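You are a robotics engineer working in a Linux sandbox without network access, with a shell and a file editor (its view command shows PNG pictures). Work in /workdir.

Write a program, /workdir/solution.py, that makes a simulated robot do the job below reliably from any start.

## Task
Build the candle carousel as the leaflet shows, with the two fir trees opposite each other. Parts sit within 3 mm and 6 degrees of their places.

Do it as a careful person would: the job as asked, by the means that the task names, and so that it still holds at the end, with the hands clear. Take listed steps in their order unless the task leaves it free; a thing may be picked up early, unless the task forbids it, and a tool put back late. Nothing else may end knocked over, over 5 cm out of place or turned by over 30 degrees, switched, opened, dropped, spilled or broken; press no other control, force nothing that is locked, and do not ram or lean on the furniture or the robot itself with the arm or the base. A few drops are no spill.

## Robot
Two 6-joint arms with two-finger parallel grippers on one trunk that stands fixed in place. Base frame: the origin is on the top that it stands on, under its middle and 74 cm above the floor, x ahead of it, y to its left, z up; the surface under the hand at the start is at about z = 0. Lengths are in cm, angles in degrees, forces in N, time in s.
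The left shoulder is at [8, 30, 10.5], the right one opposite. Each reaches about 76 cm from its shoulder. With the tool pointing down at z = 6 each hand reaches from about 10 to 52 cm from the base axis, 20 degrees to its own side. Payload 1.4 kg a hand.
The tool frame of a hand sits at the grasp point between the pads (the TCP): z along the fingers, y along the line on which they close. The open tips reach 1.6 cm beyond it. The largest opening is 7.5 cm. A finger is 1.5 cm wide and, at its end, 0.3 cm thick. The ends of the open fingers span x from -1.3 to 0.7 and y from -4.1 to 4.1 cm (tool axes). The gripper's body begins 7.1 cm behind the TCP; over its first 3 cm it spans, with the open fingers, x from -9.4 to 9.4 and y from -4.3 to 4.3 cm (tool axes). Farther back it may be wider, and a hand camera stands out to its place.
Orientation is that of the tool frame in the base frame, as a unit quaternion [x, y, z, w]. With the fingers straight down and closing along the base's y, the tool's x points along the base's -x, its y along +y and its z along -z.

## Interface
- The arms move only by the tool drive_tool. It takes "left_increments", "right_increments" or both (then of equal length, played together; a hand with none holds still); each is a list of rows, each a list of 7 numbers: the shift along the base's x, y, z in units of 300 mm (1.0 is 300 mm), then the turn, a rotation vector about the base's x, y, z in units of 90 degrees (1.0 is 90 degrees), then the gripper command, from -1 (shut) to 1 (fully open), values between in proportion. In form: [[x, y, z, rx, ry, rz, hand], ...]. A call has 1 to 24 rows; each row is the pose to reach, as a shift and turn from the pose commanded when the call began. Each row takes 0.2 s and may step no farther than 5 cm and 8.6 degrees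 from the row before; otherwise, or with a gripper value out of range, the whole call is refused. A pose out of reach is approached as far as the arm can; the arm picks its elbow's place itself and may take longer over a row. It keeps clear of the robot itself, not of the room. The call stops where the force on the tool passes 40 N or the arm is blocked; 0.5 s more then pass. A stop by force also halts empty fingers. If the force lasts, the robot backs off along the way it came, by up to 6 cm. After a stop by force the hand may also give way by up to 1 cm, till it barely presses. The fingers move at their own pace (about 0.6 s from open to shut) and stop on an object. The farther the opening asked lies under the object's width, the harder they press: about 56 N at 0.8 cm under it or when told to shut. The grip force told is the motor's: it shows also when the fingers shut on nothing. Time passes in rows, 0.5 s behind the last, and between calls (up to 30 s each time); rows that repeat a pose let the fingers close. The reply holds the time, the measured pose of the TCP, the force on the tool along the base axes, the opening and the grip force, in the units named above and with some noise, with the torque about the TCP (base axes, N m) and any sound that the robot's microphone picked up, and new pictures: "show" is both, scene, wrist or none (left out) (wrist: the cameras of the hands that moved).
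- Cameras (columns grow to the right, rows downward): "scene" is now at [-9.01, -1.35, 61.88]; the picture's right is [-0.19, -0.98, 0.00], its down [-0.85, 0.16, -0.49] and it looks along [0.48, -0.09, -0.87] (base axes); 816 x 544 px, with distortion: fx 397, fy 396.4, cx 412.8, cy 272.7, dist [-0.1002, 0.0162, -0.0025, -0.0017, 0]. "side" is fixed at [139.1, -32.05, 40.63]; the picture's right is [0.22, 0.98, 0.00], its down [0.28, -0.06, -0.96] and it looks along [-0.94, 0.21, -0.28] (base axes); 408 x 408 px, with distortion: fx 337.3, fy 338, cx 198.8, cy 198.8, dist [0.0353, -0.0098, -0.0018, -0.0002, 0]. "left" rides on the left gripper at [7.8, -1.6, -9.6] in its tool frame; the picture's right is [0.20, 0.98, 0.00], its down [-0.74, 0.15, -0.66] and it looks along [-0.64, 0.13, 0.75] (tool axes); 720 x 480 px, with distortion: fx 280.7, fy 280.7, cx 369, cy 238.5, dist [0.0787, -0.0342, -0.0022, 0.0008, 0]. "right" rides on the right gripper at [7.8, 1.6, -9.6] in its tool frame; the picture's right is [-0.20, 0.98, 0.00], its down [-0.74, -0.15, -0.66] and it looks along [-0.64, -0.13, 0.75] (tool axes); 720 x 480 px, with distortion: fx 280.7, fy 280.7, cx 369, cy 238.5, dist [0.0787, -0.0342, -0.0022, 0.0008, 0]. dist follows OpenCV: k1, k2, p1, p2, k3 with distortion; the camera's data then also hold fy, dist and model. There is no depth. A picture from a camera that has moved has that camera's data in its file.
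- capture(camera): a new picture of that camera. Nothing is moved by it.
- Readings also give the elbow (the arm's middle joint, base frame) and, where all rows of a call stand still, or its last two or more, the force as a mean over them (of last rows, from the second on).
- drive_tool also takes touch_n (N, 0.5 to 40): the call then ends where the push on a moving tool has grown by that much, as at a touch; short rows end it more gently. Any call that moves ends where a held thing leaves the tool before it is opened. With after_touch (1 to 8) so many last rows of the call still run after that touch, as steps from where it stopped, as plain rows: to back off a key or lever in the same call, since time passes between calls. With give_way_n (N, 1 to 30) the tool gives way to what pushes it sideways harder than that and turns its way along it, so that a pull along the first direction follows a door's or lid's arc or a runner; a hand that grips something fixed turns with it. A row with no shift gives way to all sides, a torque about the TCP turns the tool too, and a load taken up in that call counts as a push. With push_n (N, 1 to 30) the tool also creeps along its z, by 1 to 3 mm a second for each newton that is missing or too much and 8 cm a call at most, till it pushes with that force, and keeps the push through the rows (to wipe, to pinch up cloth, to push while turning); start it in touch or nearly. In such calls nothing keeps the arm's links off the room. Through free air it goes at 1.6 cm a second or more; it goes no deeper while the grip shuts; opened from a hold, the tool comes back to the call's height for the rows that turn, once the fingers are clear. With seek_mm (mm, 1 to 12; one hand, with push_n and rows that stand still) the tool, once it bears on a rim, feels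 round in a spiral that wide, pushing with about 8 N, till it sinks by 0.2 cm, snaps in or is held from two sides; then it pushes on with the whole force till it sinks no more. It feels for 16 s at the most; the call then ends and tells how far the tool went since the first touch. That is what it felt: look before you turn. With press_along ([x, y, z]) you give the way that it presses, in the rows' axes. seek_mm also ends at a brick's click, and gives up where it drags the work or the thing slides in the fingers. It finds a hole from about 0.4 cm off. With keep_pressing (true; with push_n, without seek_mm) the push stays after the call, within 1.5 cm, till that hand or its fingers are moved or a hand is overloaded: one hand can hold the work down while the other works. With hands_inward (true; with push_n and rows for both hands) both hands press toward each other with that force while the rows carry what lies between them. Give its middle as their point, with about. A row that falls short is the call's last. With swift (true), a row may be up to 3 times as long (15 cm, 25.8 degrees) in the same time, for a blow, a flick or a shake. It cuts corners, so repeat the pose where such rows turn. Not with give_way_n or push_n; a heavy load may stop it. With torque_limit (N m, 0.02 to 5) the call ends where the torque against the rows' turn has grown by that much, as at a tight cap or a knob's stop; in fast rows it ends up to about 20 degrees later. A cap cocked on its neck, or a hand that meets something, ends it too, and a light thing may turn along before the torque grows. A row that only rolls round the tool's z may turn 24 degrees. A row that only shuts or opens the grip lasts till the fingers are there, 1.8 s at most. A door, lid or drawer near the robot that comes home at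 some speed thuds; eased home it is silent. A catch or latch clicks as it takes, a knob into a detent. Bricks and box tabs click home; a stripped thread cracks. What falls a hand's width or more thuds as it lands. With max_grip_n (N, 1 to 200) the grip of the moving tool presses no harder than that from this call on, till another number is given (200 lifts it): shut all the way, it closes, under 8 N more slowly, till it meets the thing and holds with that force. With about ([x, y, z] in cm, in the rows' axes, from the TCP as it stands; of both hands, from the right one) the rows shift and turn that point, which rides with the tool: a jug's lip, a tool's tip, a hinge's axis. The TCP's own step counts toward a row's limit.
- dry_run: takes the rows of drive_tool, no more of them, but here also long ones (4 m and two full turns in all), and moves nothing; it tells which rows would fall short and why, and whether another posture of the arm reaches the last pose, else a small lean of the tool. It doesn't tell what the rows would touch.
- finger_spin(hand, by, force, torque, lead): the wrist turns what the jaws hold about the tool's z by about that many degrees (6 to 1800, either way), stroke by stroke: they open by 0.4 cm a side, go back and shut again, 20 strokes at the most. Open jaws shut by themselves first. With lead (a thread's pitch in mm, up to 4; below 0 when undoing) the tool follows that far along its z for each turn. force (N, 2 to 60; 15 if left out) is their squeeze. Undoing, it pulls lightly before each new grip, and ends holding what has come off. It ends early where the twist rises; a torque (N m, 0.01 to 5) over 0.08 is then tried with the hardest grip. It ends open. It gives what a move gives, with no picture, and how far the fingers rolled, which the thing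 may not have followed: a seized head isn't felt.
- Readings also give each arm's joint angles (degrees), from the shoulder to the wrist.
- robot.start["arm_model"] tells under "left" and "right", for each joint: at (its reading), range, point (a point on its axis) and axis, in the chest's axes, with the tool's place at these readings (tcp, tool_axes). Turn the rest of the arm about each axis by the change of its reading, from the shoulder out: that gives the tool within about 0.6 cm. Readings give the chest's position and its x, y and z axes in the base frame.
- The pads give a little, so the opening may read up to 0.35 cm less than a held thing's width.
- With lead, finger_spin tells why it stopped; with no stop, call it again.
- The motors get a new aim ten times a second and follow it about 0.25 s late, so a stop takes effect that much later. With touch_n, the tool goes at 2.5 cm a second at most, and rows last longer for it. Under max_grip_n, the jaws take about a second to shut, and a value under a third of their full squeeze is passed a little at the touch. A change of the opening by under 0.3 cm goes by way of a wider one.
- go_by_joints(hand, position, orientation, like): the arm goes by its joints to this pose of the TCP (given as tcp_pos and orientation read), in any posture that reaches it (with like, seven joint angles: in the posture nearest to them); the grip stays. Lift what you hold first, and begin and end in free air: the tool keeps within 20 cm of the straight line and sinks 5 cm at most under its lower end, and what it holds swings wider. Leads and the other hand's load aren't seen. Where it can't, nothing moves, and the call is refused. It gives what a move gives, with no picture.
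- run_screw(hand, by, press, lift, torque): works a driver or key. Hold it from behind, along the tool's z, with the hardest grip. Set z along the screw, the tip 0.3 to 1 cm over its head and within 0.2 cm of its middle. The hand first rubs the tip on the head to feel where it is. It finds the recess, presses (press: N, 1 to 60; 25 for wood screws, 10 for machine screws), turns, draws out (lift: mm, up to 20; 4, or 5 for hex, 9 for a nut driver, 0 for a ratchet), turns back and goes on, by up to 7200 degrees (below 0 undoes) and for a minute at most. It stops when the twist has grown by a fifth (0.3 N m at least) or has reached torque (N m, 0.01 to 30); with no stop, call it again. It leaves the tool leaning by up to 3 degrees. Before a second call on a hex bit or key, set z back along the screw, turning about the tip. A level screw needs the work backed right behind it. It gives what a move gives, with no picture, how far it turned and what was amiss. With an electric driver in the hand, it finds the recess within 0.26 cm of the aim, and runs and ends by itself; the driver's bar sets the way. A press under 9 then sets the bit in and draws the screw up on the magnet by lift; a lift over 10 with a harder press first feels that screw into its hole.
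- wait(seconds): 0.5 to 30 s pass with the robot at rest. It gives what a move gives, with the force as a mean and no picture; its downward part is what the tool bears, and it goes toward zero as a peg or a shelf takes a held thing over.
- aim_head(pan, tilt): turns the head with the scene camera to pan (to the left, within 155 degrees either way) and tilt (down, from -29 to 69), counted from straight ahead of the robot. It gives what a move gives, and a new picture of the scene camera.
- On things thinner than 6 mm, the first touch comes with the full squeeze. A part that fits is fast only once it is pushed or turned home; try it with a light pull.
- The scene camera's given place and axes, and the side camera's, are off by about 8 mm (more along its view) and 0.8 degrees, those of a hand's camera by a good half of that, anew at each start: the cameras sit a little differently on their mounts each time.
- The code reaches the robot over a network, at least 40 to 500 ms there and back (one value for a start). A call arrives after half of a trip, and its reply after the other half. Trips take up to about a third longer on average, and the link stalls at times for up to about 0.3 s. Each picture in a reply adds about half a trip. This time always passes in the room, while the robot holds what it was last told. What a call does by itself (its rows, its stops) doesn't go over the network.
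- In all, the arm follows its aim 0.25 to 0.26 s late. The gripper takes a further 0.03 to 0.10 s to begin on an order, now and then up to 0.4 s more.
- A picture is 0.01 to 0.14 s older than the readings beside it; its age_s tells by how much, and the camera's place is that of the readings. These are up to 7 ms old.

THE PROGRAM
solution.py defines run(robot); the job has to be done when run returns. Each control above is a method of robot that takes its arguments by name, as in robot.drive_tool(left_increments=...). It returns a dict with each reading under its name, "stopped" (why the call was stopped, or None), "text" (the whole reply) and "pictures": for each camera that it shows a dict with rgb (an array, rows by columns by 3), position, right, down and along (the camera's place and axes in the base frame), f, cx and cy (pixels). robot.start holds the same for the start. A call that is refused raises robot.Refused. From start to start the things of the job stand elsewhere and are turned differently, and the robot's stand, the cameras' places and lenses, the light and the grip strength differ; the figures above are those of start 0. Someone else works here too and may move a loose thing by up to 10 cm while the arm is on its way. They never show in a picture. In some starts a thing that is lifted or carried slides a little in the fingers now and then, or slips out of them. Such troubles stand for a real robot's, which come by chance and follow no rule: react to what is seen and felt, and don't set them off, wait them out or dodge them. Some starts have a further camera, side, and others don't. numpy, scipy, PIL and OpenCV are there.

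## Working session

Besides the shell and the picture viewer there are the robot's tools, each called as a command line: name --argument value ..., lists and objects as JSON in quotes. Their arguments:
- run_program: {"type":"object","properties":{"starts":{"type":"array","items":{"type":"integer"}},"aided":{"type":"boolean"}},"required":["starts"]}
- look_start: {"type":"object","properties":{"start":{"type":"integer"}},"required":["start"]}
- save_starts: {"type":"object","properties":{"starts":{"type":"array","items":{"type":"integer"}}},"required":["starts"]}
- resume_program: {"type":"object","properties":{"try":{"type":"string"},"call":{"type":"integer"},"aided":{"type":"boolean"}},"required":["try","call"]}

Start 0 reads:
time_s: 0.0
left_tcp_pos: [39.66, 29.67, 11.57]
left_orientation: [0.0, 1.0, -0.002, -0.007]
left_contact_force: [0.7, 0.5, 0.5]
left_moment: [0.01, 0.01, -0.01]
left_finger_gap: 7.48
left_grasp_force: 0.0
left_joint angles: [0.4, 25.1, 0.0, 76.1, 79.6, 89.8, 0.4]
left_elbow: [19.04, 29.7, 34.39]
right_tcp_pos: [39.84, -29.64, 12.06]
right_orientation: [0.0, 1.0, 0.003, -0.012]
right_contact_force: [-0.1, -0.5, -1.3]
right_moment: [0.01, -0.03, 0.01]
right_finger_gap: 7.48
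right_grasp_force: 0.1
right_joint angles: [0.4, 26.2, 0.0, 73.6, 81.6, 89.7, 0.4]
right_elbow: [19.62, -30.13, 34.39]
chest position: [-0.02, -0.01, 10.5]
chest axes: [[1.0, 0.0, 0.0], [0.0, 1.0, 0.0], [0.0, 0.0, 1.0]]
head pan, tilt: [-10.9, 60.5]
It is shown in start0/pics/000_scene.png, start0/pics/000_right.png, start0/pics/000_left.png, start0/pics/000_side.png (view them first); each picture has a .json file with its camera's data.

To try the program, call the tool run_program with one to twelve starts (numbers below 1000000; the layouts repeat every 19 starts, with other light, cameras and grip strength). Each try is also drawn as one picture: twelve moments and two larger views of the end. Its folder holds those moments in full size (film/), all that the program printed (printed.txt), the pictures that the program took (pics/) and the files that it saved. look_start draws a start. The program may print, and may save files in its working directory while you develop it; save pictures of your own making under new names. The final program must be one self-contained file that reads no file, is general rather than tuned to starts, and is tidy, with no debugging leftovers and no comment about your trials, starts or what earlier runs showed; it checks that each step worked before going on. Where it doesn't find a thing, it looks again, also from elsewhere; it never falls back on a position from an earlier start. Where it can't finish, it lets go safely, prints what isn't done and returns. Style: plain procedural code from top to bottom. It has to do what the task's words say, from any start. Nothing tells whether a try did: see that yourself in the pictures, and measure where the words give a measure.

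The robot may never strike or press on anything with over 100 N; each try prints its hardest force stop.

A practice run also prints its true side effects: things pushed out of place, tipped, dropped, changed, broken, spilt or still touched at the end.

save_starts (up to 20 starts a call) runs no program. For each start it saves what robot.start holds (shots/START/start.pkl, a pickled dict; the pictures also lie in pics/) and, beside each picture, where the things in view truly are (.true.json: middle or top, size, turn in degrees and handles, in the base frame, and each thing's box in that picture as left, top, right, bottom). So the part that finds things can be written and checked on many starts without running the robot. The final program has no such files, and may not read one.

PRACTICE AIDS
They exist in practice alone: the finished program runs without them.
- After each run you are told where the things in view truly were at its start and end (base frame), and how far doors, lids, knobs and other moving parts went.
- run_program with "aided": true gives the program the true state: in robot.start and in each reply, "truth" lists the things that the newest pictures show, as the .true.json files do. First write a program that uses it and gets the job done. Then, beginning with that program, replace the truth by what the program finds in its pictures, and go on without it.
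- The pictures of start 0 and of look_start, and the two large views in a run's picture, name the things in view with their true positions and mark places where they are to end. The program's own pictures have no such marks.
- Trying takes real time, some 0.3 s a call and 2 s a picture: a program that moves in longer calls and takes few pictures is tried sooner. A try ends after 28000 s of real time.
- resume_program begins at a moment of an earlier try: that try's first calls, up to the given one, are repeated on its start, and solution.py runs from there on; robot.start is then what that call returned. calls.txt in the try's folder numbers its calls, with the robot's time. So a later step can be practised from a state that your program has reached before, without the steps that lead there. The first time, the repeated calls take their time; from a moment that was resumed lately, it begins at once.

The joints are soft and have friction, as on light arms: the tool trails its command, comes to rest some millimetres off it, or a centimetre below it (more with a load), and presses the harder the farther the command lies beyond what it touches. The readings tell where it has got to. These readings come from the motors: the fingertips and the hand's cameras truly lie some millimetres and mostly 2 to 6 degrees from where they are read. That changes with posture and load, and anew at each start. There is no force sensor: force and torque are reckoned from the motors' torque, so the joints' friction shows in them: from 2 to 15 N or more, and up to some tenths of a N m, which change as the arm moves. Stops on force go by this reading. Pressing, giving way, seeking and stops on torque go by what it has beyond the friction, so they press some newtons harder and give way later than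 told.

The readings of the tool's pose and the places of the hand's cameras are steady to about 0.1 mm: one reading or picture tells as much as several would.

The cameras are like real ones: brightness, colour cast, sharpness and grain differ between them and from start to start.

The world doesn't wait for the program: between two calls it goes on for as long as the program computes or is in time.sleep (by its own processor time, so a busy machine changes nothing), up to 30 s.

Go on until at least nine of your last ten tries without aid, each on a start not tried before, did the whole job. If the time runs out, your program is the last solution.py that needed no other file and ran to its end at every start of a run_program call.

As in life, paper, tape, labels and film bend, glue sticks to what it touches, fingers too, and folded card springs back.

```bash
cd /workdir; ls -laR . | head -60; cat start0/pics/*.json; nproc; free -g; python3 -c "import cv2, numpy, scipy; print(cv2.__version__, numpy.__version__, scipy.__version__)"
```

```text
.:
total 16
drwxr-xr-x  4 agent agent 4096 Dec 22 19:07 .
drwxr-xr-x 22 root  root  4096 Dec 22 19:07 ..
drwxr-xr-x  2 agent agent 4096 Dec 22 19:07 pics
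drwxr-xr-x  3 agent agent 4096 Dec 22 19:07 start0

./pics:
total 8
drwxr-xr-x 2 agent agent 4096 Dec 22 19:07 .
drwxr-xr-x 4 agent agent 4096 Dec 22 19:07 ..

./start0:
total 12
drwxr-xr-x 3 agent agent 4096 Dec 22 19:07 .
drwxr-xr-x 4 agent agent 4096 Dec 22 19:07 ..
drwxr-xr-x 2 agent agent 4096 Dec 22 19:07 pics

./start0/pics:
total 1704
drwxr-xr-x 2 agent agent   4096 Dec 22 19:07 .
drwxr-xr-x 3 agent agent   4096 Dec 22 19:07 ..
-rw-r--r-- 1 agent agent    273 Jan  1  1970 000_left.json
-rw-r--r-- 1 agent agent 399136 Jan  1  1970 000_left.png
-rw-r--r-- 1 agent agent    277 Jan  1  1970 000_right.json
-rw-r--r-- 1 agent agent 450619 Jan  1  1970 000_right.png
-rw-r--r-- 1 agent agent    273 Jan  1  1970 000_scene.json
-rw-r--r-- 1 agent agent 601269 Jan  1  1970 000_scene.png
-rw-r--r-- 1 agent agent    275 Jan  1  1970 000_side.json
-rw-r--r-- 1 agent agent 259339 Jan  1  1970 000_side.png
{"position": [31.94, 28.17, 21.26], "right": [-0.2043, 0.9789, -0.002], "down": [0.747, 0.1573, 0.6459], "along": [0.6326, 0.1305, -0.7634], "f": 280.7, "cx": 369.0, "cy": 238.5, "fy": 280.7, "dist": [0.0787, -0.0342, -0.0022, 0.0008, 0], "model": "radial", "age_s": 0.048}{"position": [32.27, -28.03, 21.85], "right": [0.2023, 0.9794, -0.0017], "down": [0.7537, -0.1546, 0.6388], "along": [0.6253, -0.1305, -0.7694], "f": 280.7, "cx": 369.0, "cy": 238.5, "fy": 280.7, "dist": [0.0787, -0.0342, -0.0022, 0.0008, 0], "model": "radial", "age_s": 0.027}{"position": [-9.01, -1.35, 61.88], "right": [-0.1891, -0.982, 0.0], "down": [-0.855, 0.1646, -0.4917], "along": [0.4829, -0.093, -0.8707], "f": 397.0, "cx": 412.8, "cy": 272.7, "fy": 396.4, "dist": [-0.1002, 0.0162, -0.0025, -0.0017, 0], "model": "radial", "age_s": 0.027}{"position": [139.1, -32.05, 40.63], "right": [0.2211, 0.9753, 0.0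], "down": [0.2752, -0.0624, -0.9594], "along": [-0.9356, 0.2121, -0.2822], "f": 337.3, "cx": 198.8, "cy": 198.8, "fy": 338.0, "dist": [0.0353, -0.0098, -0.0018, -0.0002, 0], "model": "radial", "age_s": 0.041}2
               total        used        free      shared  buff/cache   available
Mem:               3           0           3           0           0           3
Swap:              0           0           0
4.12.0 2.3.5 1.16.1
```

View /workdir/start0/pics/000_scene.png

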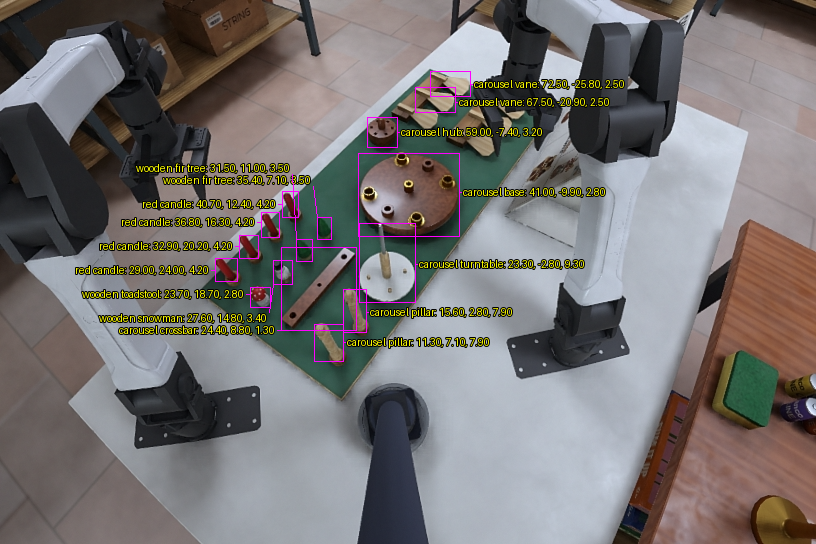

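View /workdir/start0/pics/000_right.png

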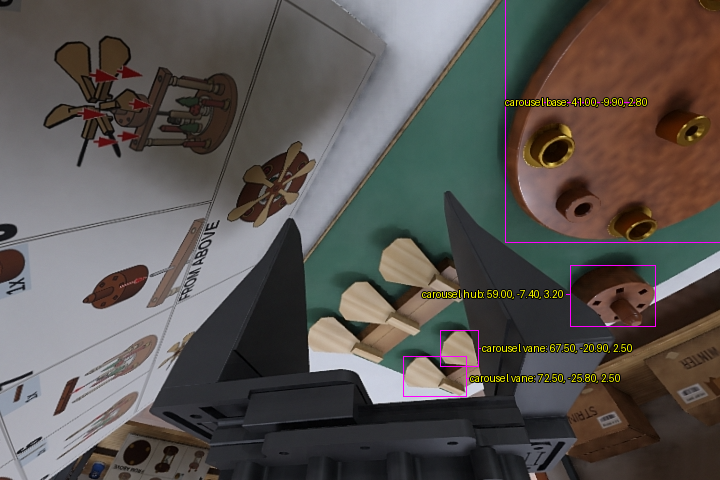

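View /workdir/start0/pics/000_left.png

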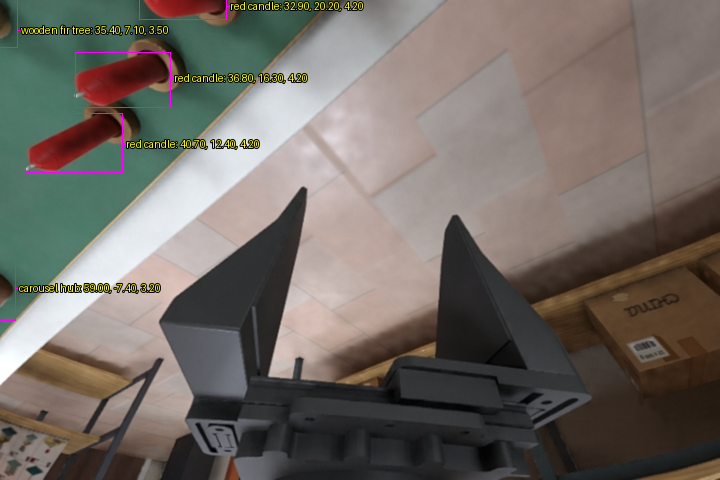

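View /workdir/start0/pics/000_side.png

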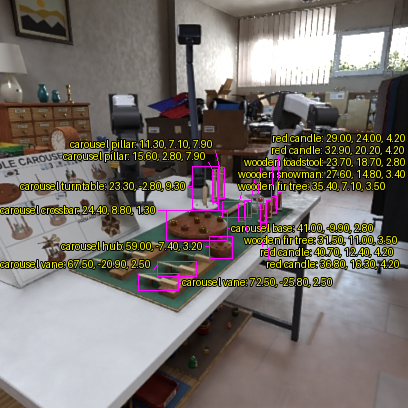

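save_starts --starts '[0,1,2,3,4,5,6,7,8,9,10,11,12,13,14,15,16,17,18]'

```text
shots/0: start.pkl, pics/000_scene.true.json, pics/000_right.true.json, pics/000_left.true.json, pics/000_side.true.json
shots/1: start.pkl, pics/000_scene.true.json, pics/000_right.true.json, pics/000_left.true.json, pics/000_side.true.json
shots/2: start.pkl, pics/000_scene.true.json, pics/000_right.true.json, pics/000_left.true.json, pics/000_side.true.json
shots/3: start.pkl, pics/000_scene.true.json, pics/000_right.true.json, pics/000_left.true.json, pics/000_side.true.json
shots/4: start.pkl, pics/000_scene.true.json, pics/000_right.true.json, pics/000_left.true.json, pics/000_side.true.json
shots/5: start.pkl, pics/000_scene.true.json, pics/000_right.true.json, pics/000_left.true.json, pics/000_side.true.json
shots/6: start.pkl, pics/000_scene.true.json, pics/000_right.true.json, pics/000_left.true.json, pics/000_side.true.json
shots/7: start.pkl, pics/000_scene.true.json, pics/000_right.true.json, pics/000_left.true.json, pics/000_side.true.json
shots/8: start.pkl, pics/000_scene.true.json, pics/000_right.true.json, pics/000_left.true.json, pics/000_side.true.json
shots/9: start.pkl, pics/000_scene.true.json, pics/000_right.true.json, pics/000_left.true.json, pics/000_side.true.json
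shots/10: start.pkl, pics/000_scene.true.json, pics/000_right.true.json, pics/000_left.true.json, pics/000_side.true.json
shots/11: start.pkl, pics/000_scene.true.json, pics/000_right.true.json, pics/000_left.true.json, pics/000_side.true.json
shots/12: start.pkl, pics/000_scene.true.json, pics/000_right.true.json, pics/000_left.true.json, pics/000_side.true.json
shots/13: start.pkl, pics/000_scene.true.json, pics/000_right.true.json, pics/000_left.true.json, pics/000_side.true.json
shots/14: start.pkl, pics/000_scene.true.json, pics/000_right.true.json, pics/000_left.true.json, pics/000_side.true.json
shots/15: start.pkl, pics/000_scene.true.json, pics/000_right.true.json, pics/000_left.true.json, pics/000_side.true.json
shots/16: start.pkl, pics/000_scene.true.json, pics/000_right.true.json, pics/000_left.true.json, pics/000_side.true.json
shots/17: start.pkl, pics/000_scene.true.json, pics/000_right.true.json, pics/000_left.true.json, pics/000_side.true.json
shots/18: start.pkl, pics/000_scene.true.json, pics/000_right.true.json, pics/000_left.true.json, pics/000_side.true.json
```

```bash
cd /workdir; ls shots/0 shots/0/pics; cat shots/0/pics/000_scene.true.json; echo; cat shots/0/pics/000_right.true.json; echo; python3 -c "
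import pickle
d=pickle.load(open('shots/0/start.pkl','rb'))
for k,v in d.items():
    if k=='pictures':
        for c,p in v.items(): print(c,{a:(b if a!='rgb' else b.shape) for a,b in p.items()})
    else: print(k,repr(v))
"
```

```text
shots/0:
pics
start.pkl

shots/0/pics:
000_left.json
000_left.png
000_left.true.json
000_right.json
000_right.png
000_right.true.json
000_scene.json
000_scene.png
000_scene.true.json
000_side.json
000_side.png
000_side.true.json
{"time_s": 0.0, "things": [{"name": "carousel base", "centre": [41.0, -9.9, 2.8], "size": [19.2, 19.2, 4.1], "yaw": 135.0, "tilt": 0, "foot_top_z": [0.7, 4.8], "box": [358, 153, 459, 236]}, {"name": "carousel turntable", "centre": [23.3, -2.8, 9.3], "size": [9.4, 9.4, 17.1], "yaw": 135.0, "tilt": 0, "foot_top_z": [0.7, 17.8], "box": [359, 223, 415, 302]}, {"name": "wooden fir tree", "centre": [35.4, 7.1, 3.5], "size": [2.3, 2.3, 5.6], "yaw": 135.0, "tilt": 0, "foot_top_z": [0.7, 6.3], "box": [317, 217, 331, 239]}, {"name": "wooden snowman", "centre": [27.6, 14.8, 3.4], "size": [2.3, 2.3, 5.3], "yaw": 135.0, "tilt": 0, "foot_top_z": [0.7, 6.0], "box": [273, 260, 292, 284]}, {"name": "wooden fir tree", "centre": [31.5, 11.0, 3.5], "size": [2.3, 2.3, 5.6], "yaw": 135.0, "tilt": 0, "foot_top_z": [0.7, 6.3], "box": [296, 239, 312, 261]}, {"name": "wooden toadstool", "centre": [23.7, 18.7, 2.8], "size": [2.5, 2.5, 4.2], "yaw": 135.0, "tilt": 0, "foot_top_z": [0.7, 4.9], "box": [250, 287, 270, 307]}, {"name": "red candle", "centre": [40.7, 12.4, 4.2], "size": [1.4, 1.4, 7.0], "yaw": 135.0, "tilt": 0, "foot_top_z": [0.7, 7.7], "box": [282, 191, 298, 217]}, {"name": "red candle", "centre": [36.8, 16.3, 4.2], "size": [1.4, 1.4, 7.0], "yaw": 135.0, "tilt": 0, "foot_top_z": [0.7, 7.7], "box": [261, 212, 279, 237]}, {"name":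 "red candle", "centre": [32.9, 20.2, 4.2], "size": [1.4, 1.4, 7.0], "yaw": 135.0, "tilt": 0, "foot_top_z": [0.7, 7.7], "box": [239, 235, 258, 258]}, {"name": "red candle", "centre": [29.0, 24.0, 4.2], "size": [1.4, 1.4, 7.0], "yaw": 135.0, "tilt": 0, "foot_top_z": [0.7, 7.7], "box": [215, 258, 237, 281]}, {"name": "carousel pillar", "centre": [15.6, 2.8, 7.9], "size": [1.8, 1.8, 13.9], "yaw": 135.0, "tilt": 0, "foot_top_z": [0.9, 14.8], "box": [343, 289, 366, 332]}, {"name": "carousel pillar", "centre": [11.3, 7.1, 7.9], "size": [1.8, 1.8, 13.9], "yaw": 135.0, "tilt": 0, "foot_top_z": [0.9, 14.8], "box": [314, 324, 343, 361]}, {"name": "carousel crossbar", "centre": [24.4, 8.8, 1.3], "size": [16.8, 2.4, 1.2], "yaw": 135.0, "tilt": 0, "foot_top_z": [0.7, 1.9], "box": [281, 247, 356, 330]}, {"name": "carousel hub", "centre": [59.0, -7.4, 3.2], "size": [6.2, 6.2, 4.9], "yaw": 135.0, "tilt": 0, "foot_top_z": [0.7, 5.6], "box": [367, 117, 397, 147]}, {"name": "carousel vane", "centre": [72.5, -25.8, 2.5], "size": [10.2, 4.1, 2.7], "yaw": -135.0, "tilt": 1, "foot_top_z": [1.1, 3.9], "box": [430, 71, 470, 96]}, {"name": "carousel vane", "centre": [67.5, -20.9, 2.5], "size": [10.2, 4.1, 2.7], "yaw": -135.0, "tilt": 1, "foot_top_z": [1.1, 3.9], "box": [415, 87, 455, 112]}]}
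{"time_s": 0.0, "things": [{"name": "carousel base", "centre": [41.0, -9.9, 2.8], "size": [19.2, 19.2, 4.1], "yaw": 135.0, "tilt": 0, "foot_top_z": [0.7, 4.8], "box": [505, -42, 777, 242]}, {"name": "carousel turntable", "centre": [23.3, -2.8, 9.3], "size": [9.4, 9.4, 17.1], "yaw": 135.0, "tilt": 0, "foot_top_z": [0.7, 17.8]}, {"name": "wooden fir tree", "centre": [35.4, 7.1, 3.5], "size": [2.3, 2.3, 5.6], "yaw": 135.0, "tilt": 0, "foot_top_z": [0.7, 6.3]}, {"name": "wooden snowman", "centre": [27.6, 14.8, 3.4], "size": [2.3, 2.3, 5.3], "yaw": 135.0, "tilt": 0, "foot_top_z": [0.7, 6.0]}, {"name": "wooden fir tree", "centre": [31.5, 11.0, 3.5], "size": [2.3, 2.3, 5.6], "yaw": 135.0, "tilt": 0, "foot_top_z": [0.7, 6.3]}, {"name": "wooden toadstool", "centre": [23.7, 18.7, 2.8], "size": [2.5, 2.5, 4.2], "yaw": 135.0, "tilt": 0, "foot_top_z": [0.7, 4.9]}, {"name": "red candle", "centre": [40.7, 12.4, 4.2], "size": [1.4, 1.4, 7.0], "yaw": 135.0, "tilt": 0, "foot_top_z": [0.7, 7.7]}, {"name": "red candle", "centre": [36.8, 16.3, 4.2], "size": [1.4, 1.4, 7.0], "yaw": 135.0, "tilt": 0, "foot_top_z": [0.7, 7.7]}, {"name": "red candle", "centre": [32.9, 20.2, 4.2], "size": [1.4, 1.4, 7.0], "yaw": 135.0, "tilt": 0, "foot_top_z": [0.7, 7.7]}, {"name": "red candle", "centre": [29.0, 24.0, 4.2], "size": [1.4, 1.4, 7.0], "yaw": 135.0, "tilt": 0, "foot_top_z": [0.7, 7.7]}, {"name": "carousel pillar", "centre": [15.6, 2.8, 7.9], "size": [1.8, 1.8, 13.9], "yaw": 135.0, "tilt": 0, "foot_top_z": [0.9, 14.8]}, {"name": "carousel pillar", "centre": [11.3, 7.1, 7.9], "size": [1.8, 1.8, 13.9], "yaw": 135.0, "tilt": 0, "foot_top_z": [0.9, 14.8]}, {"name": "carousel crossbar", "centre": [24.4, 8.8, 1.3], "size": [16.8, 2.4, 1.2], "yaw": 135.0, "tilt": 0, "foot_top_z": [0.7, 1.9]}, {"name": "carousel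 hub", "centre": [59.0, -7.4, 3.2], "size": [6.2, 6.2, 4.9], "yaw": 135.0, "tilt": 0, "foot_top_z": [0.7, 5.6], "box": [570, 265, 655, 326]}, {"name": "carousel vane", "centre": [72.5, -25.8, 2.5], "size": [10.2, 4.1, 2.7], "yaw": -135.0, "tilt": 1, "foot_top_z": [1.1, 3.9], "box": [403, 356, 466, 396]}, {"name": "carousel vane", "centre": [67.5, -20.9, 2.5], "size": [10.2, 4.1, 2.7], "yaw": -135.0, "tilt": 1, "foot_top_z": [1.1, 3.9], "box": [440, 330, 478, 366]}]}
stopped None
text 'time_s: 0.0\nleft_tcp_pos: [39.66, 29.67, 11.57]\nleft_orientation: [0.0, 1.0, -0.002, -0.007]\nleft_contact_force: [0.7, 0.5, 0.5]\nleft_moment: [0.01, 0.01, -0.01]\nleft_finger_gap: 7.48\nleft_grasp_force: 0.0\nleft_joint angles: [0.4, 25.1, 0.0, 76.1, 79.6, 89.8, 0.4]\nleft_elbow: [19.04, 29.7, 34.39]\nright_tcp_pos: [39.84, -29.64, 12.06]\nright_orientation: [0.0, 1.0, 0.003, -0.012]\nright_contact_force: [-0.1, -0.5, -1.3]\nright_moment: [0.01, -0.03, 0.01]\nright_finger_gap: 7.48\nright_grasp_force: 0.1\nright_joint angles: [0.4, 26.2, 0.0, 73.6, 81.6, 89.7, 0.4]\nright_elbow: [19.62, -30.13, 34.39]\nchest position: [-0.02, -0.01, 10.5]\nchest axes: [[1.0, 0.0, 0.0], [0.0, 1.0, 0.0], [0.0, 0.0, 1.0]]\nhead pan, tilt: [-10.9, 60.5]'
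time_s 0.0
left_tcp_pos [39.66, 29.67, 11.57]
left_orientation [0.0, 1.0, -0.002, -0.007]
left_contact_force [0.7, 0.5, 0.5]
left_moment [0.01, 0.01, -0.01]
left_finger_gap 7.48
left_grasp_force 0.0
left_joint angles [0.4, 25.1, 0.0, 76.1, 79.6, 89.8, 0.4]
left_elbow [19.04, 29.7, 34.39]
right_tcp_pos [39.84, -29.64, 12.06]
right_orientation [0.0, 1.0, 0.003, -0.012]
right_contact_force [-0.1, -0.5, -1.3]
right_moment [0.01, -0.03, 0.01]
right_finger_gap 7.48
right_grasp_force 0.1
right_joint angles [0.4, 26.2, 0.0, 73.6, 81.6, 89.7, 0.4]
right_elbow [19.62, -30.13, 34.39]
chest position [-0.02, -0.01, 10.5]
chest axes [[1.0, 0.0, 0.0], [0.0, 1.0, 0.0], [0.0, 0.0, 1.0]]
head pan, tilt [-10.9, 60.5]
scene {'position': array([-9.01, -1.35, 61.88]), 'right': array([-0.1891, -0.982 ,  0.    ]), 'down': array([-0.855 ,  0.1646, -0.4917]), 'along': array([ 0.4829, -0.093 , -0.8707]), 'f': 397.0, 'cx': 412.8, 'cy': 272.7, 'fy': 396.4, 'dist': array([-0.1002,  0.0162, -0.0025, -0.0017,  0.    ]), 'model': 'radial', 'age_s': 0.027, 'rgb': (544, 816, 3)}
right {'position': array([ 32.27, -28.03,  21.85]), 'right': array([ 0.2023,  0.9794, -0.0017]), 'down': array([ 0.7537, -0.1546,  0.6388]), 'along': array([ 0.6253, -0.1305, -0.7694]), 'f': 280.7, 'cx': 369.0, 'cy': 238.5, 'fy': 280.7, 'dist': array([ 0.0787, -0.0342, -0.0022,  0.0008,  0.    ]), 'model': 'radial', 'age_s': 0.027, 'rgb': (480, 720, 3)}
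left {'position': array([31.94, 28.17, 21.26]), 'right': array([-0.2043,  0.9789, -0.002 ]), 'down': array([0.747 , 0.1573, 0.6459]), 'along': array([ 0.6326,  0.1305, -0.7634]), 'f': 280.7, 'cx': 369.0, 'cy': 238.5, 'fy': 280.7, 'dist': array([ 0.0787, -0.0342, -0.0022,  0.0008,  0.    ]), 'model': 'radial', 'age_s': 0.048, 'rgb': (480, 720, 3)}
side {'position': array([139.1 , -32.05,  40.63]), 'right': array([0.2211, 0.9753, 0.    ]), 'down': array([ 0.2752, -0.0624, -0.9594]), 'along': array([-0.9356,  0.2121, -0.2822]), 'f': 337.3, 'cx': 198.8, 'cy': 198.8, 'fy': 338.0, 'dist': array([ 0.0353, -0.0098, -0.0018, -0.0002,  0.    ]), 'model': 'radial', 'age_s': 0.041, 'rgb': (408, 408, 3)}
arm_model {'left': {'at': [0.43, 25.09, 0.0, 76.13, 79.6, 89.8, 0.44], 'range': [[-148.0, 173.0], [-88.0, 118.0], [0.0, 0.0], [2.0, 175.0], [-88.0, 88.0], [2.0, 178.0], [-118.0, 118.0]], 'point': [[6.0, 30.0, -4.09], [8.0, 29.98, 0.0], [8.0, 29.98, 0.0], [19.19, 29.9, 23.91], [44.39, 29.71, 25.03], [48.23, 29.68, 17.58], [44.23, 29.7, 14.1]], 'axis': [[0.0, 0.0, -1.0], [0.0075, 1.0, 0.0], [0.0, 0.0, 0.0], [0.0075, 1.0, 0.0], [0.0075, 1.0, 0.0], [0.9999, -0.0075, -0.0143], [0.0143, 0.0034, 0.9999]], 'slides': [False, False, False, False, False, False, False], 'tcp': [39.65, 29.66, 1.07], 'tool_axes': [[-0.9999, -0.0002, 0.0143], [-0.0002, 1.0, -0.0033], [-0.0143, -0.0034, -0.9999]]}, 'right': {'at': [0.41, 26.18, 0.0, 73.57, 81.64, 89.72, 0.45], 'range': [[-148.0, 173.0], [-88.0, 118.0], [0.0, 0.0], [2.0, 175.0], [-88.0, 88.0], [2.0, 178.0], [-118.0, 118.0]], 'point': [[6.0, -30.0, -4.09], [8.0, -29.98, 0.0], [8.0, -29.98, 0.0], [19.65, -29.9, 23.7], [44.81, -29.72, 25.46], [48.58, -29.69, 17.97], [44.54, -29.71, 14.53]], 'axis': [[0.0, 0.0, 1.0], [-0.0072, 1.0, 0.0], [0.0, 0.0, 0.0],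 [-0.0072, 1.0, 0.0], [-0.0072, 1.0, 0.0], [-0.9997, -0.0072, 0.0242], [-0.0242, 0.0047, -0.9997]], 'slides': [False, False, False, False, False, False, False], 'tcp': [39.83, -29.64, 1.54], 'tool_axes': [[-0.9997, 0.0007, 0.0242], [0.0008, 1.0, 0.0047], [-0.0242, 0.0047, -0.9997]]}}
```

```bash
cd /workdir; mkdir -p w; python3 -c "
import cv2,numpy as np
ims=[cv2.imread(f'shots/{i}/pics/000_scene.png') for i in range(19)]
for k in range(0,19,4):
    g=ims[k:k+4]
    while len(g)<4: g.append(np.zeros_like(ims[0]))
    cv2.imwrite(f'w/scenes{k//4}.png',np.vstack([np.hstack(g[:2]),np.hstack(g[2:])]))
print([i.shape for i in ims])
"
python3 -c "
import json,glob
for i in range(19):
    T={}
    for f in glob.glob(f'/workdir/shots/{i}/pics/*.true.json'):
        for t in json.load(open(f))['things']:
            T[(t['name'],tuple(t['centre']))]=t
    print('start',i)
    import collections
    by=collections.defaultdict(list)
    for (n,c),t in T.items(): by[n].append((c,t['yaw']))
    for n in sorted(by): print('  ',n,[t['size'] for (m,c),t in T.items() if m==n][0],sorted(by[n]))
" > w/truth0.txt; head -70 w/truth0.txt
```

```text
[(544, 816, 3), (544, 816, 3), (544, 816, 3), (544, 816, 3), (544, 816, 3), (544, 816, 3), (544, 816, 3), (544, 816, 3), (544, 816, 3), (544, 816, 3), (544, 816, 3), (544, 816, 3), (544, 816, 3), (544, 816, 3), (544, 816, 3), (544, 816, 3), (544, 816, 3), (544, 816, 3), (544, 816, 3)]
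start 0
   carousel base [19.2, 19.2, 4.1] [((41.0, -9.9, 2.8), 135.0)]
   carousel crossbar [16.8, 2.4, 1.2] [((24.4, 8.8, 1.3), 135.0)]
   carousel hub [6.2, 6.2, 4.9] [((59.0, -7.4, 3.2), 135.0)]
   carousel pillar [1.8, 1.8, 13.9] [((11.3, 7.1, 7.9), 135.0), ((15.6, 2.8, 7.9), 135.0)]
   carousel turntable [9.4, 9.4, 17.1] [((23.3, -2.8, 9.3), 135.0)]
   carousel vane [10.2, 4.1, 2.7] [((67.5, -20.9, 2.5), -135.0), ((72.5, -25.8, 2.5), -135.0)]
   red candle [1.4, 1.4, 7.0] [((29.0, 24.0, 4.2), 135.0), ((32.9, 20.2, 4.2), 135.0), ((36.8, 16.3, 4.2), 135.0), ((40.7, 12.4, 4.2), 135.0)]
   wooden fir tree [2.3, 2.3, 5.6] [((31.5, 11.0, 3.5), 135.0), ((35.4, 7.1, 3.5), 135.0)]
   wooden snowman [2.3, 2.3, 5.3] [((27.6, 14.8, 3.4), 135.0)]
   wooden toadstool [2.5, 2.5, 4.2] [((23.7, 18.7, 2.8), 135.0)]
start 1
   carousel base [19.2, 19.2, 4.1] [((41.0, -9.9, 2.8), 135.0)]
   carousel crossbar [16.8, 2.4, 1.2] [((24.4, 8.8, 1.3), 135.0)]
   carousel hub [6.2, 6.2, 4.9] [((59.0, -7.4, 3.2), 135.0)]
   carousel pillar [1.8, 1.8, 13.9] [((11.3, 7.1, 7.9), 135.0), ((15.6, 2.8, 7.9), 135.0)]
   carousel turntable [9.4, 9.4, 17.1] [((23.3, -2.8, 9.3), 135.0)]
   carousel vane [10.2, 4.1, 2.7] [((67.5, -20.9, 2.5), -135.0), ((72.5, -25.8, 2.5), -135.0)]
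   red candle [1.4, 1.4, 7.0] [((29.0, 24.0, 4.2), 135.0), ((32.9, 20.2, 4.2), 135.0), ((36.8, 16.3, 4.2), 135.0), ((40.7, 12.4, 4.2), 135.0)]
   wooden fir tree [2.3, 2.3, 5.6] [((31.5, 11.0, 3.5), 135.0), ((35.4, 7.1, 3.5), 135.0)]
   wooden snowman [2.3, 2.3, 5.3] [((27.6, 14.8, 3.4), 135.0)]
   wooden toadstool [2.5, 2.5, 4.2] [((23.7, 18.7, 2.8), 135.0)]
start 2
   carousel base [19.2, 19.2, 4.1] [((41.0, -9.9, 2.8), 135.0)]
   carousel crossbar [16.8, 2.4, 1.2] [((24.4, 8.8, 1.3), 135.0)]
   carousel hub [6.2, 6.2, 4.9] [((59.0, -7.4, 3.2), 135.0)]
   carousel pillar [1.8, 1.8, 13.9] [((11.3, 7.1, 7.9), 135.0), ((15.6, 2.8, 7.9), 135.0)]
   carousel turntable [9.4, 9.4, 17.1] [((23.3, -2.8, 9.3), 135.0)]
   carousel vane [10.2, 4.1, 2.7] [((67.5, -20.9, 2.5), -135.0), ((72.5, -25.8, 2.5), -135.0)]
   red candle [1.4, 1.4, 7.0] [((29.0, 24.0, 4.2), 135.0), ((32.9, 20.2, 4.2), 135.0), ((36.8, 16.3, 4.2), 135.0), ((40.7, 12.4, 4.2), 135.0)]
   wooden fir tree [2.3, 2.3, 5.6] [((31.5, 11.0, 3.5), 135.0), ((35.4, 7.1, 3.5), 135.0)]
   wooden snowman [2.3, 2.3, 5.3] [((27.6, 14.8, 3.4), 135.0)]
   wooden toadstool [2.5, 2.5, 4.2] [((23.7, 18.7, 2.8), 135.0)]
start 3
   carousel base [19.2, 19.2, 4.1] [((41.0, -9.9, 2.8), 135.0)]
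   carousel crossbar [16.8, 2.4, 1.2] [((24.4, 8.8, 1.3), 135.0)]
   carousel hub [6.2, 6.2, 4.9] [((59.0, -7.4, 3.2), 135.0)]
   carousel pillar [1.8, 1.8, 13.9] [((11.3, 7.1, 7.9), 135.0), ((15.6, 2.8, 7.9), 135.0)]
   carousel turntable [9.4, 9.4, 17.1] [((23.3, -2.8, 9.3), 135.0)]
   carousel vane [10.2, 4.1, 2.7] [((67.5, -20.9, 2.5), -135.0), ((72.5, -25.8, 2.5), -135.0)]
   red candle [1.4, 1.4, 7.0] [((29.0, 24.0, 4.2), 135.0), ((32.9, 20.2, 4.2), 135.0), ((36.8, 16.3, 4.2), 135.0), ((40.7, 12.4, 4.2), 135.0)]
   wooden fir tree [2.3, 2.3, 5.6] [((31.5, 11.0, 3.5), 135.0), ((35.4, 7.1, 3.5), 135.0)]
   wooden snowman [2.3, 2.3, 5.3] [((27.6, 14.8, 3.4), 135.0)]
   wooden toadstool [2.5, 2.5, 4.2] [((23.7, 18.7, 2.8), 135.0)]
start 4
   carousel base [19.2, 19.2, 4.1] [((41.0, -9.9, 2.8), 135.0)]
   carousel crossbar [16.8, 2.4, 1.2] [((24.4, 8.8, 1.3), 135.0)]
   carousel hub [6.2, 6.2, 4.9] [((59.0, -7.4, 3.2), 135.0)]
   carousel pillar [1.8, 1.8, 13.9] [((11.3, 7.1, 7.9), 135.0), ((15.6, 2.8, 7.9), 135.0)]
   carousel turntable [9.4, 9.4, 17.1] [((23.3, -2.8, 9.3), 135.0)]
   carousel vane [10.2, 4.1, 2.7] [((67.5, -20.9, 2.5), -135.0), ((72.5, -25.8, 2.5), -135.0)]
   red candle [1.4, 1.4, 7.0] [((29.0, 24.0, 4.2), 135.0), ((32.9, 20.2, 4.2), 135.0), ((36.8, 16.3, 4.2), 135.0), ((40.7, 12.4, 4.2), 135.0)]
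   wooden fir tree [2.3, 2.3, 5.6] [((31.5, 11.0, 3.5), 135.0), ((35.4, 7.1, 3.5), 135.0)]
   wooden snowman [2.3, 2.3, 5.3] [((27.6, 14.8, 3.4), 135.0)]
   wooden toadstool [2.5, 2.5, 4.2] [((23.7, 18.7, 2.8), 135.0)]
start 5
   carousel base [19.2, 19.2, 4.1] [((41.0, -9.9, 2.8), 135.0)]
   carousel crossbar [16.8, 2.4, 1.2] [((24.4, 8.8, 1.3), 135.0)]
   carousel hub [6.2, 6.2, 4.9] [((59.0, -7.4, 3.2), 135.0)]
   carousel pillar [1.8, 1.8, 13.9] [((11.3, 7.1, 7.9), 135.0), ((15.6, 2.8, 7.9), 135.0)]
   carousel turntable [9.4, 9.4, 17.1] [((23.3, -2.8, 9.3), 135.0)]
   carousel vane [10.2, 4.1, 2.7] [((67.5, -20.9, 2.5), -135.0), ((72.5, -25.8, 2.5), -135.0)]
   red candle [1.4, 1.4, 7.0] [((29.0, 24.0, 4.2), 135.0), ((32.9, 20.2, 4.2), 135.0), ((36.8, 16.3, 4.2), 135.0), ((40.7, 12.4, 4.2), 135.0)]
   wooden fir tree [2.3, 2.3, 5.6] [((31.5, 11.0, 3.5), 135.0), ((35.4, 7.1, 3.5), 135.0)]
   wooden snowman [2.3, 2.3, 5.3] [((27.6, 14.8, 3.4), 135.0)]
   wooden toadstool [2.5, 2.5, 4.2] [((23.7, 18.7, 2.8), 135.0)]
start 6
   carousel base [19.2, 19.2, 4.1] [((41.0, -9.9, 2.8), 135.0)]
   carousel crossbar [16.8, 2.4, 1.2] [((24.4, 8.8, 1.3), 135.0)]
   carousel hub [6.2, 6.2, 4.9] [((59.0, -7.4, 3.2), 135.0)]
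```

View /workdir/w/scenes0.png

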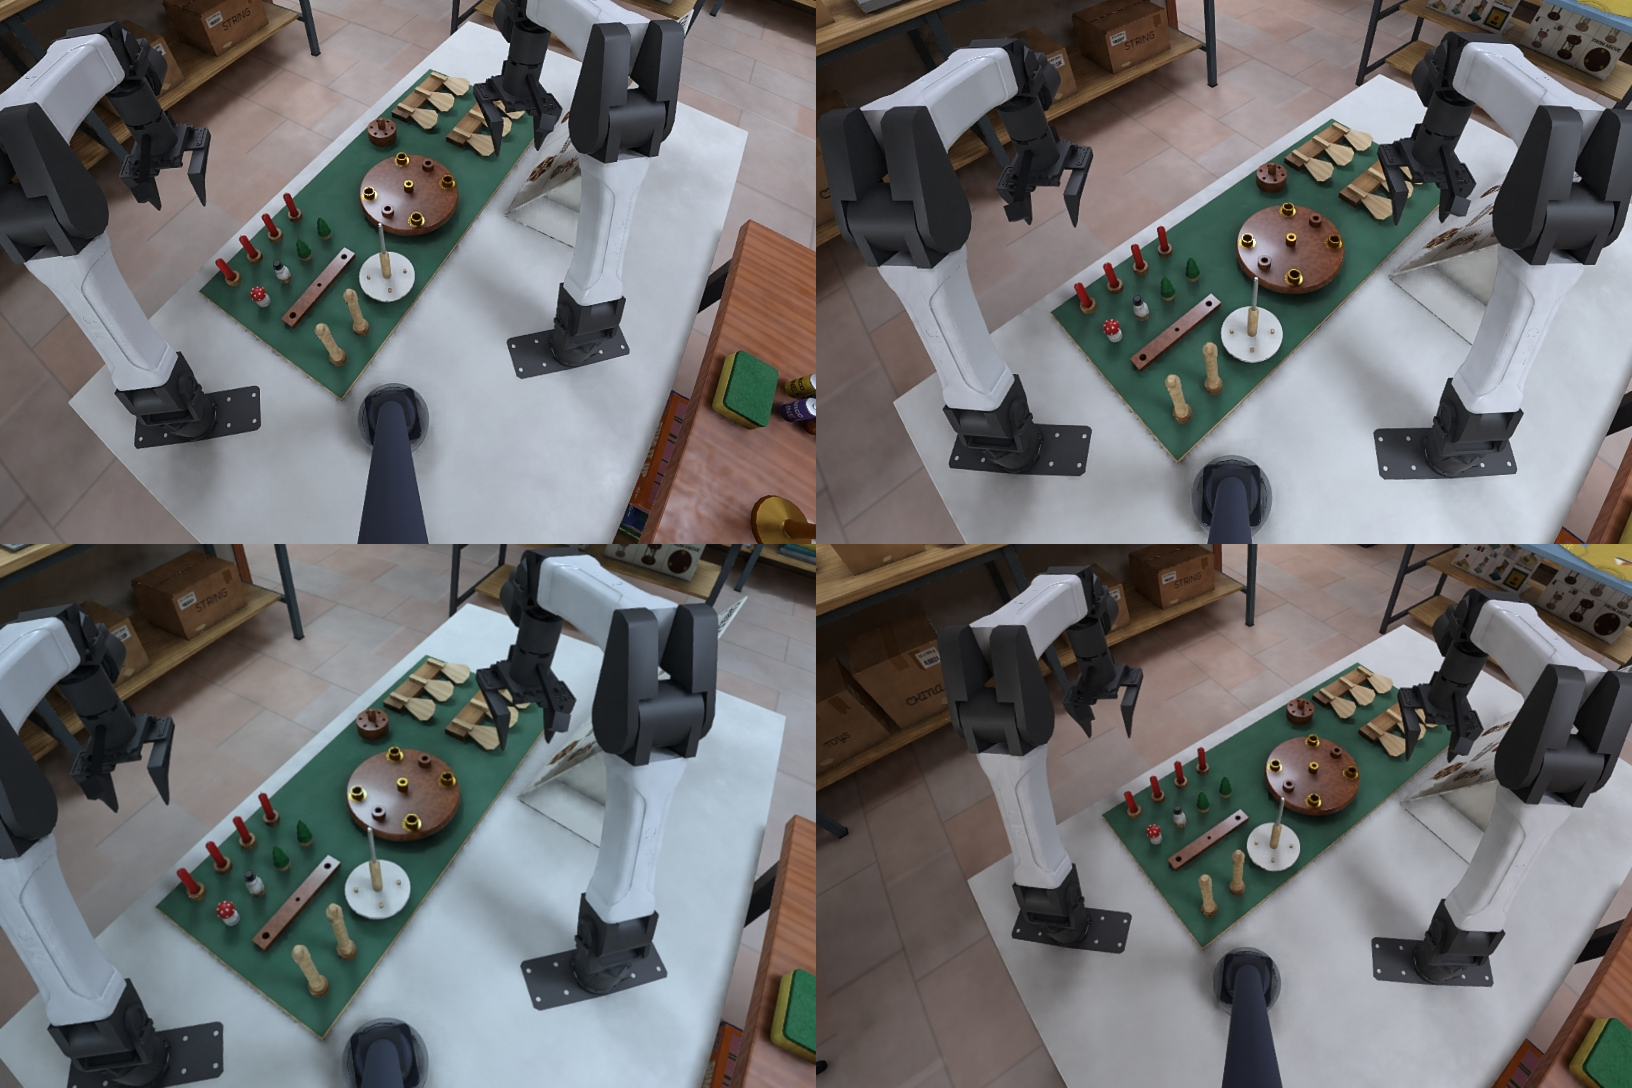

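```bash
cd /workdir; grep -v start w/truth0.txt | sort | uniq -c; python3 -c "
import pickle
for i in range(19):
    d=pickle.load(open(f'shots/{i}/start.pkl','rb'))
    p=d['pictures']
    print(i,d['left_tcp_pos'],d['right_tcp_pos'],d['head pan, tilt'],list(p),p['scene']['position'],p['scene']['f'],p['left']['f'],p['right']['f'],p['left']['rgb'].shape,d['arm_model']['left']['point'][0],d['arm_model']['right']['point'][0], d['chest position'])
"
```

```text
     19    carousel base [19.2, 19.2, 4.1] [((41.0, -9.9, 2.8), 135.0)]
     19    carousel crossbar [16.8, 2.4, 1.2] [((24.4, 8.8, 1.3), 135.0)]
     19    carousel hub [6.2, 6.2, 4.9] [((59.0, -7.4, 3.2), 135.0)]
     19    carousel pillar [1.8, 1.8, 13.9] [((11.3, 7.1, 7.9), 135.0), ((15.6, 2.8, 7.9), 135.0)]
     19    carousel turntable [9.4, 9.4, 17.1] [((23.3, -2.8, 9.3), 135.0)]
     19    carousel vane [10.2, 4.1, 2.7] [((67.5, -20.9, 2.5), -135.0), ((72.5, -25.8, 2.5), -135.0)]
     19    red candle [1.4, 1.4, 7.0] [((29.0, 24.0, 4.2), 135.0), ((32.9, 20.2, 4.2), 135.0), ((36.8, 16.3, 4.2), 135.0), ((40.7, 12.4, 4.2), 135.0)]
     19    wooden fir tree [2.3, 2.3, 5.6] [((31.5, 11.0, 3.5), 135.0), ((35.4, 7.1, 3.5), 135.0)]
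     19    wooden snowman [2.3, 2.3, 5.3] [((27.6, 14.8, 3.4), 135.0)]
     19    wooden toadstool [2.5, 2.5, 4.2] [((23.7, 18.7, 2.8), 135.0)]
0 [39.66, 29.67, 11.57] [39.84, -29.64, 12.06] [-10.9, 60.5] ['scene', 'right', 'left', 'side'] [-9.01 -1.35 61.88] 397.0 280.7 280.7 (480, 720, 3) [6.0, 30.0, -4.09] [6.0, -30.0, -4.09] [-0.02, -0.01, 10.5]
1 [39.27, 29.71, 11.52] [39.73, -29.91, 12.03] [0.8, 54.9] ['scene', 'right', 'left', 'side'] [-8.18  0.11 62.62] 434.5 280.7 280.7 (480, 720, 3) [6.0, 30.0, -4.09] [6.0, -30.0, -4.09] [0.0, -0.01, 10.49]
2 [39.77, 29.66, 11.66] [39.63, -29.65, 12.2] [-11.5, 53.0] ['scene', 'right', 'left', 'side'] [-8.12 -1.6  62.87] 469.1 280.7 280.7 (480, 720, 3) [6.0, 30.0, -4.09] [6.0, -30.0, -4.09] [0.0, 0.0, 10.49]
3 [39.84, 29.61, 11.74] [39.64, -29.71, 12.26] [5.5, 57.8] ['scene', 'right', 'left', 'side'] [-8.56  0.72 62.23] 383.1 280.7 280.7 (480, 720, 3) [6.0, 30.0, -4.09] [6.0, -30.0, -4.09] [0.0, -0.0, 10.51]
4 [39.8, 29.64, 11.83] [39.71, -29.68, 12.24] [-2.2, 56.2] ['scene', 'right', 'left', 'side'] [-8.34 -0.3  62.43] 473.2 280.7 280.7 (480, 720, 3) [6.0, 30.0, -4.09] [6.0, -30.0, -4.09] [0.01, 0.01, 10.5]
5 [39.67, 29.69, 11.54] [39.74, -29.67, 12.02] [-0.3, 58.6] ['scene', 'right', 'left', 'side'] [-8.630e+00 -4.000e-02  6.213e+01] 423.5 280.7 280.7 (480, 720, 3) [6.0, 30.0, -4.09] [6.0, -30.0, -4.09] [0.01, 0.0, 10.48]
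6 [39.7, 29.68, 11.01] [39.67, -29.59, 12.12] [10.3, 58.2] ['scene', 'right', 'left', 'side'] [-8.71  1.33 62.18] 390.2 280.7 280.7 (480, 720, 3) [6.0, 30.0, -4.09] [6.0, -30.0, -4.09] [0.01, -0.0, 10.51]
7 [39.8, 29.63, 11.96] [39.68, -29.68, 12.12] [-1.6, 55.9] ['scene', 'right', 'left', 'side'] [-8.29 -0.2  62.48] 477.0 280.7 280.7 (480, 720, 3) [6.0, 30.0, -4.09] [6.0, -30.0, -4.09] [0.0, 0.01, 10.5]
8 [39.65, 29.67, 10.72] [39.84, -29.63, 12.1] [-12.8, 55.3] ['scene', 'right', 'left', 'side'] [-8.41 -1.73 62.57] 453.2 280.7 280.7 (480, 720, 3) [6.0, 30.0, -4.09] [6.0, -30.0, -4.09] [-0.0, 0.0, 10.51]
9 [39.61, 29.64, 11.53] [39.62, -29.71, 12.09] [7.1, 53.9] ['scene', 'right', 'left', 'side'] [-8.11  0.98 62.76] 429.5 280.7 280.7 (480, 720, 3) [6.0, 30.0, -4.09] [6.0, -30.0, -4.09] [0.01, 0.0, 10.51]
10 [39.68, 29.64, 11.71] [39.73, -29.66, 12.18] [9.5, 55.0] ['scene', 'right', 'left', 'side'] [-8.29  1.29 62.6 ] 399.8 280.7 280.7 (480, 720, 3) [6.0, 30.0, -4.09] [6.0, -30.0, -4.09] [0.0, -0.0, 10.49]
11 [39.68, 29.67, 11.65] [39.65, -29.66, 12.2] [-8.5, 58.4] ['scene', 'right', 'left', 'side'] [-8.68 -1.09 62.15] 426.9 280.7 280.7 (480, 720, 3) [6.0, 30.0, -4.09] [6.0, -30.0, -4.09] [0.0, 0.02, 10.49]
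12 [39.68, 29.72, 11.68] [39.69, -29.69, 12.2] [-10.7, 57.6] ['scene', 'right', 'left', 'side'] [-8.63 -1.39 62.26] 399.4 280.7 280.7 (480, 720, 3) [6.0, 30.0, -4.09] [6.0, -30.0, -4.09] [-0.0, -0.01, 10.48]
13 [39.78, 29.64, 12.09] [39.65, -29.67, 12.2] [7.9, 50.9] ['scene', 'right', 'left', 'side'] [-7.8   1.15 63.19] 449.6 280.7 280.7 (480, 720, 3) [6.0, 30.0, -4.09] [6.0, -30.0, -4.09] [-0.01, -0.02, 10.51]
14 [39.65, 29.62, 11.3] [39.8, -29.67, 11.96] [8.8, 51.9] ['scene', 'right', 'left', 'side'] [-7.93  1.25 63.03] 424.8 280.7 280.7 (480, 720, 3) [6.0, 30.0, -4.09] [6.0, -30.0, -4.09] [-0.02, -0.01, 10.5]
15 [39.68, 29.67, 11.74] [39.7, -29.66, 12.19] [-4.7, 55.7] ['scene', 'right', 'left', 'side'] [-8.31 -0.63 62.51] 468.9 280.7 280.7 (480, 720, 3) [6.0, 30.0, -4.09] [6.0, -30.0, -4.09] [0.01, 0.02, 10.48]
16 [39.64, 29.66, 11.67] [39.67, -29.66, 12.18] [7.9, 50.4] ['scene', 'right', 'left', 'side'] [-7.75  1.15 63.25] 390.5 280.7 280.7 (480, 720, 3) [6.0, 30.0, -4.09] [6.0, -30.0, -4.09] [-0.0, -0.02, 10.5]
17 [39.66, 29.63, 11.69] [39.61, -29.67, 12.23] [-3.3, 61.4] ['scene', 'right', 'left', 'side'] [-9.01 -0.4  61.77] 397.8 280.7 280.7 (480, 720, 3) [6.0, 30.0, -4.09] [6.0, -30.0, -4.09] [0.01, 0.01, 10.5]
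18 [39.65, 29.76, 11.83] [39.71, -29.64, 12.3] [-1.5, 55.9] ['scene', 'right', 'left', 'side'] [-8.3  -0.2  62.48] 474.4 280.7 280.7 (480, 720, 3) [6.0, 30.0, -4.09] [6.0, -30.0, -4.09] [-0.0, 0.01, 10.49]
```

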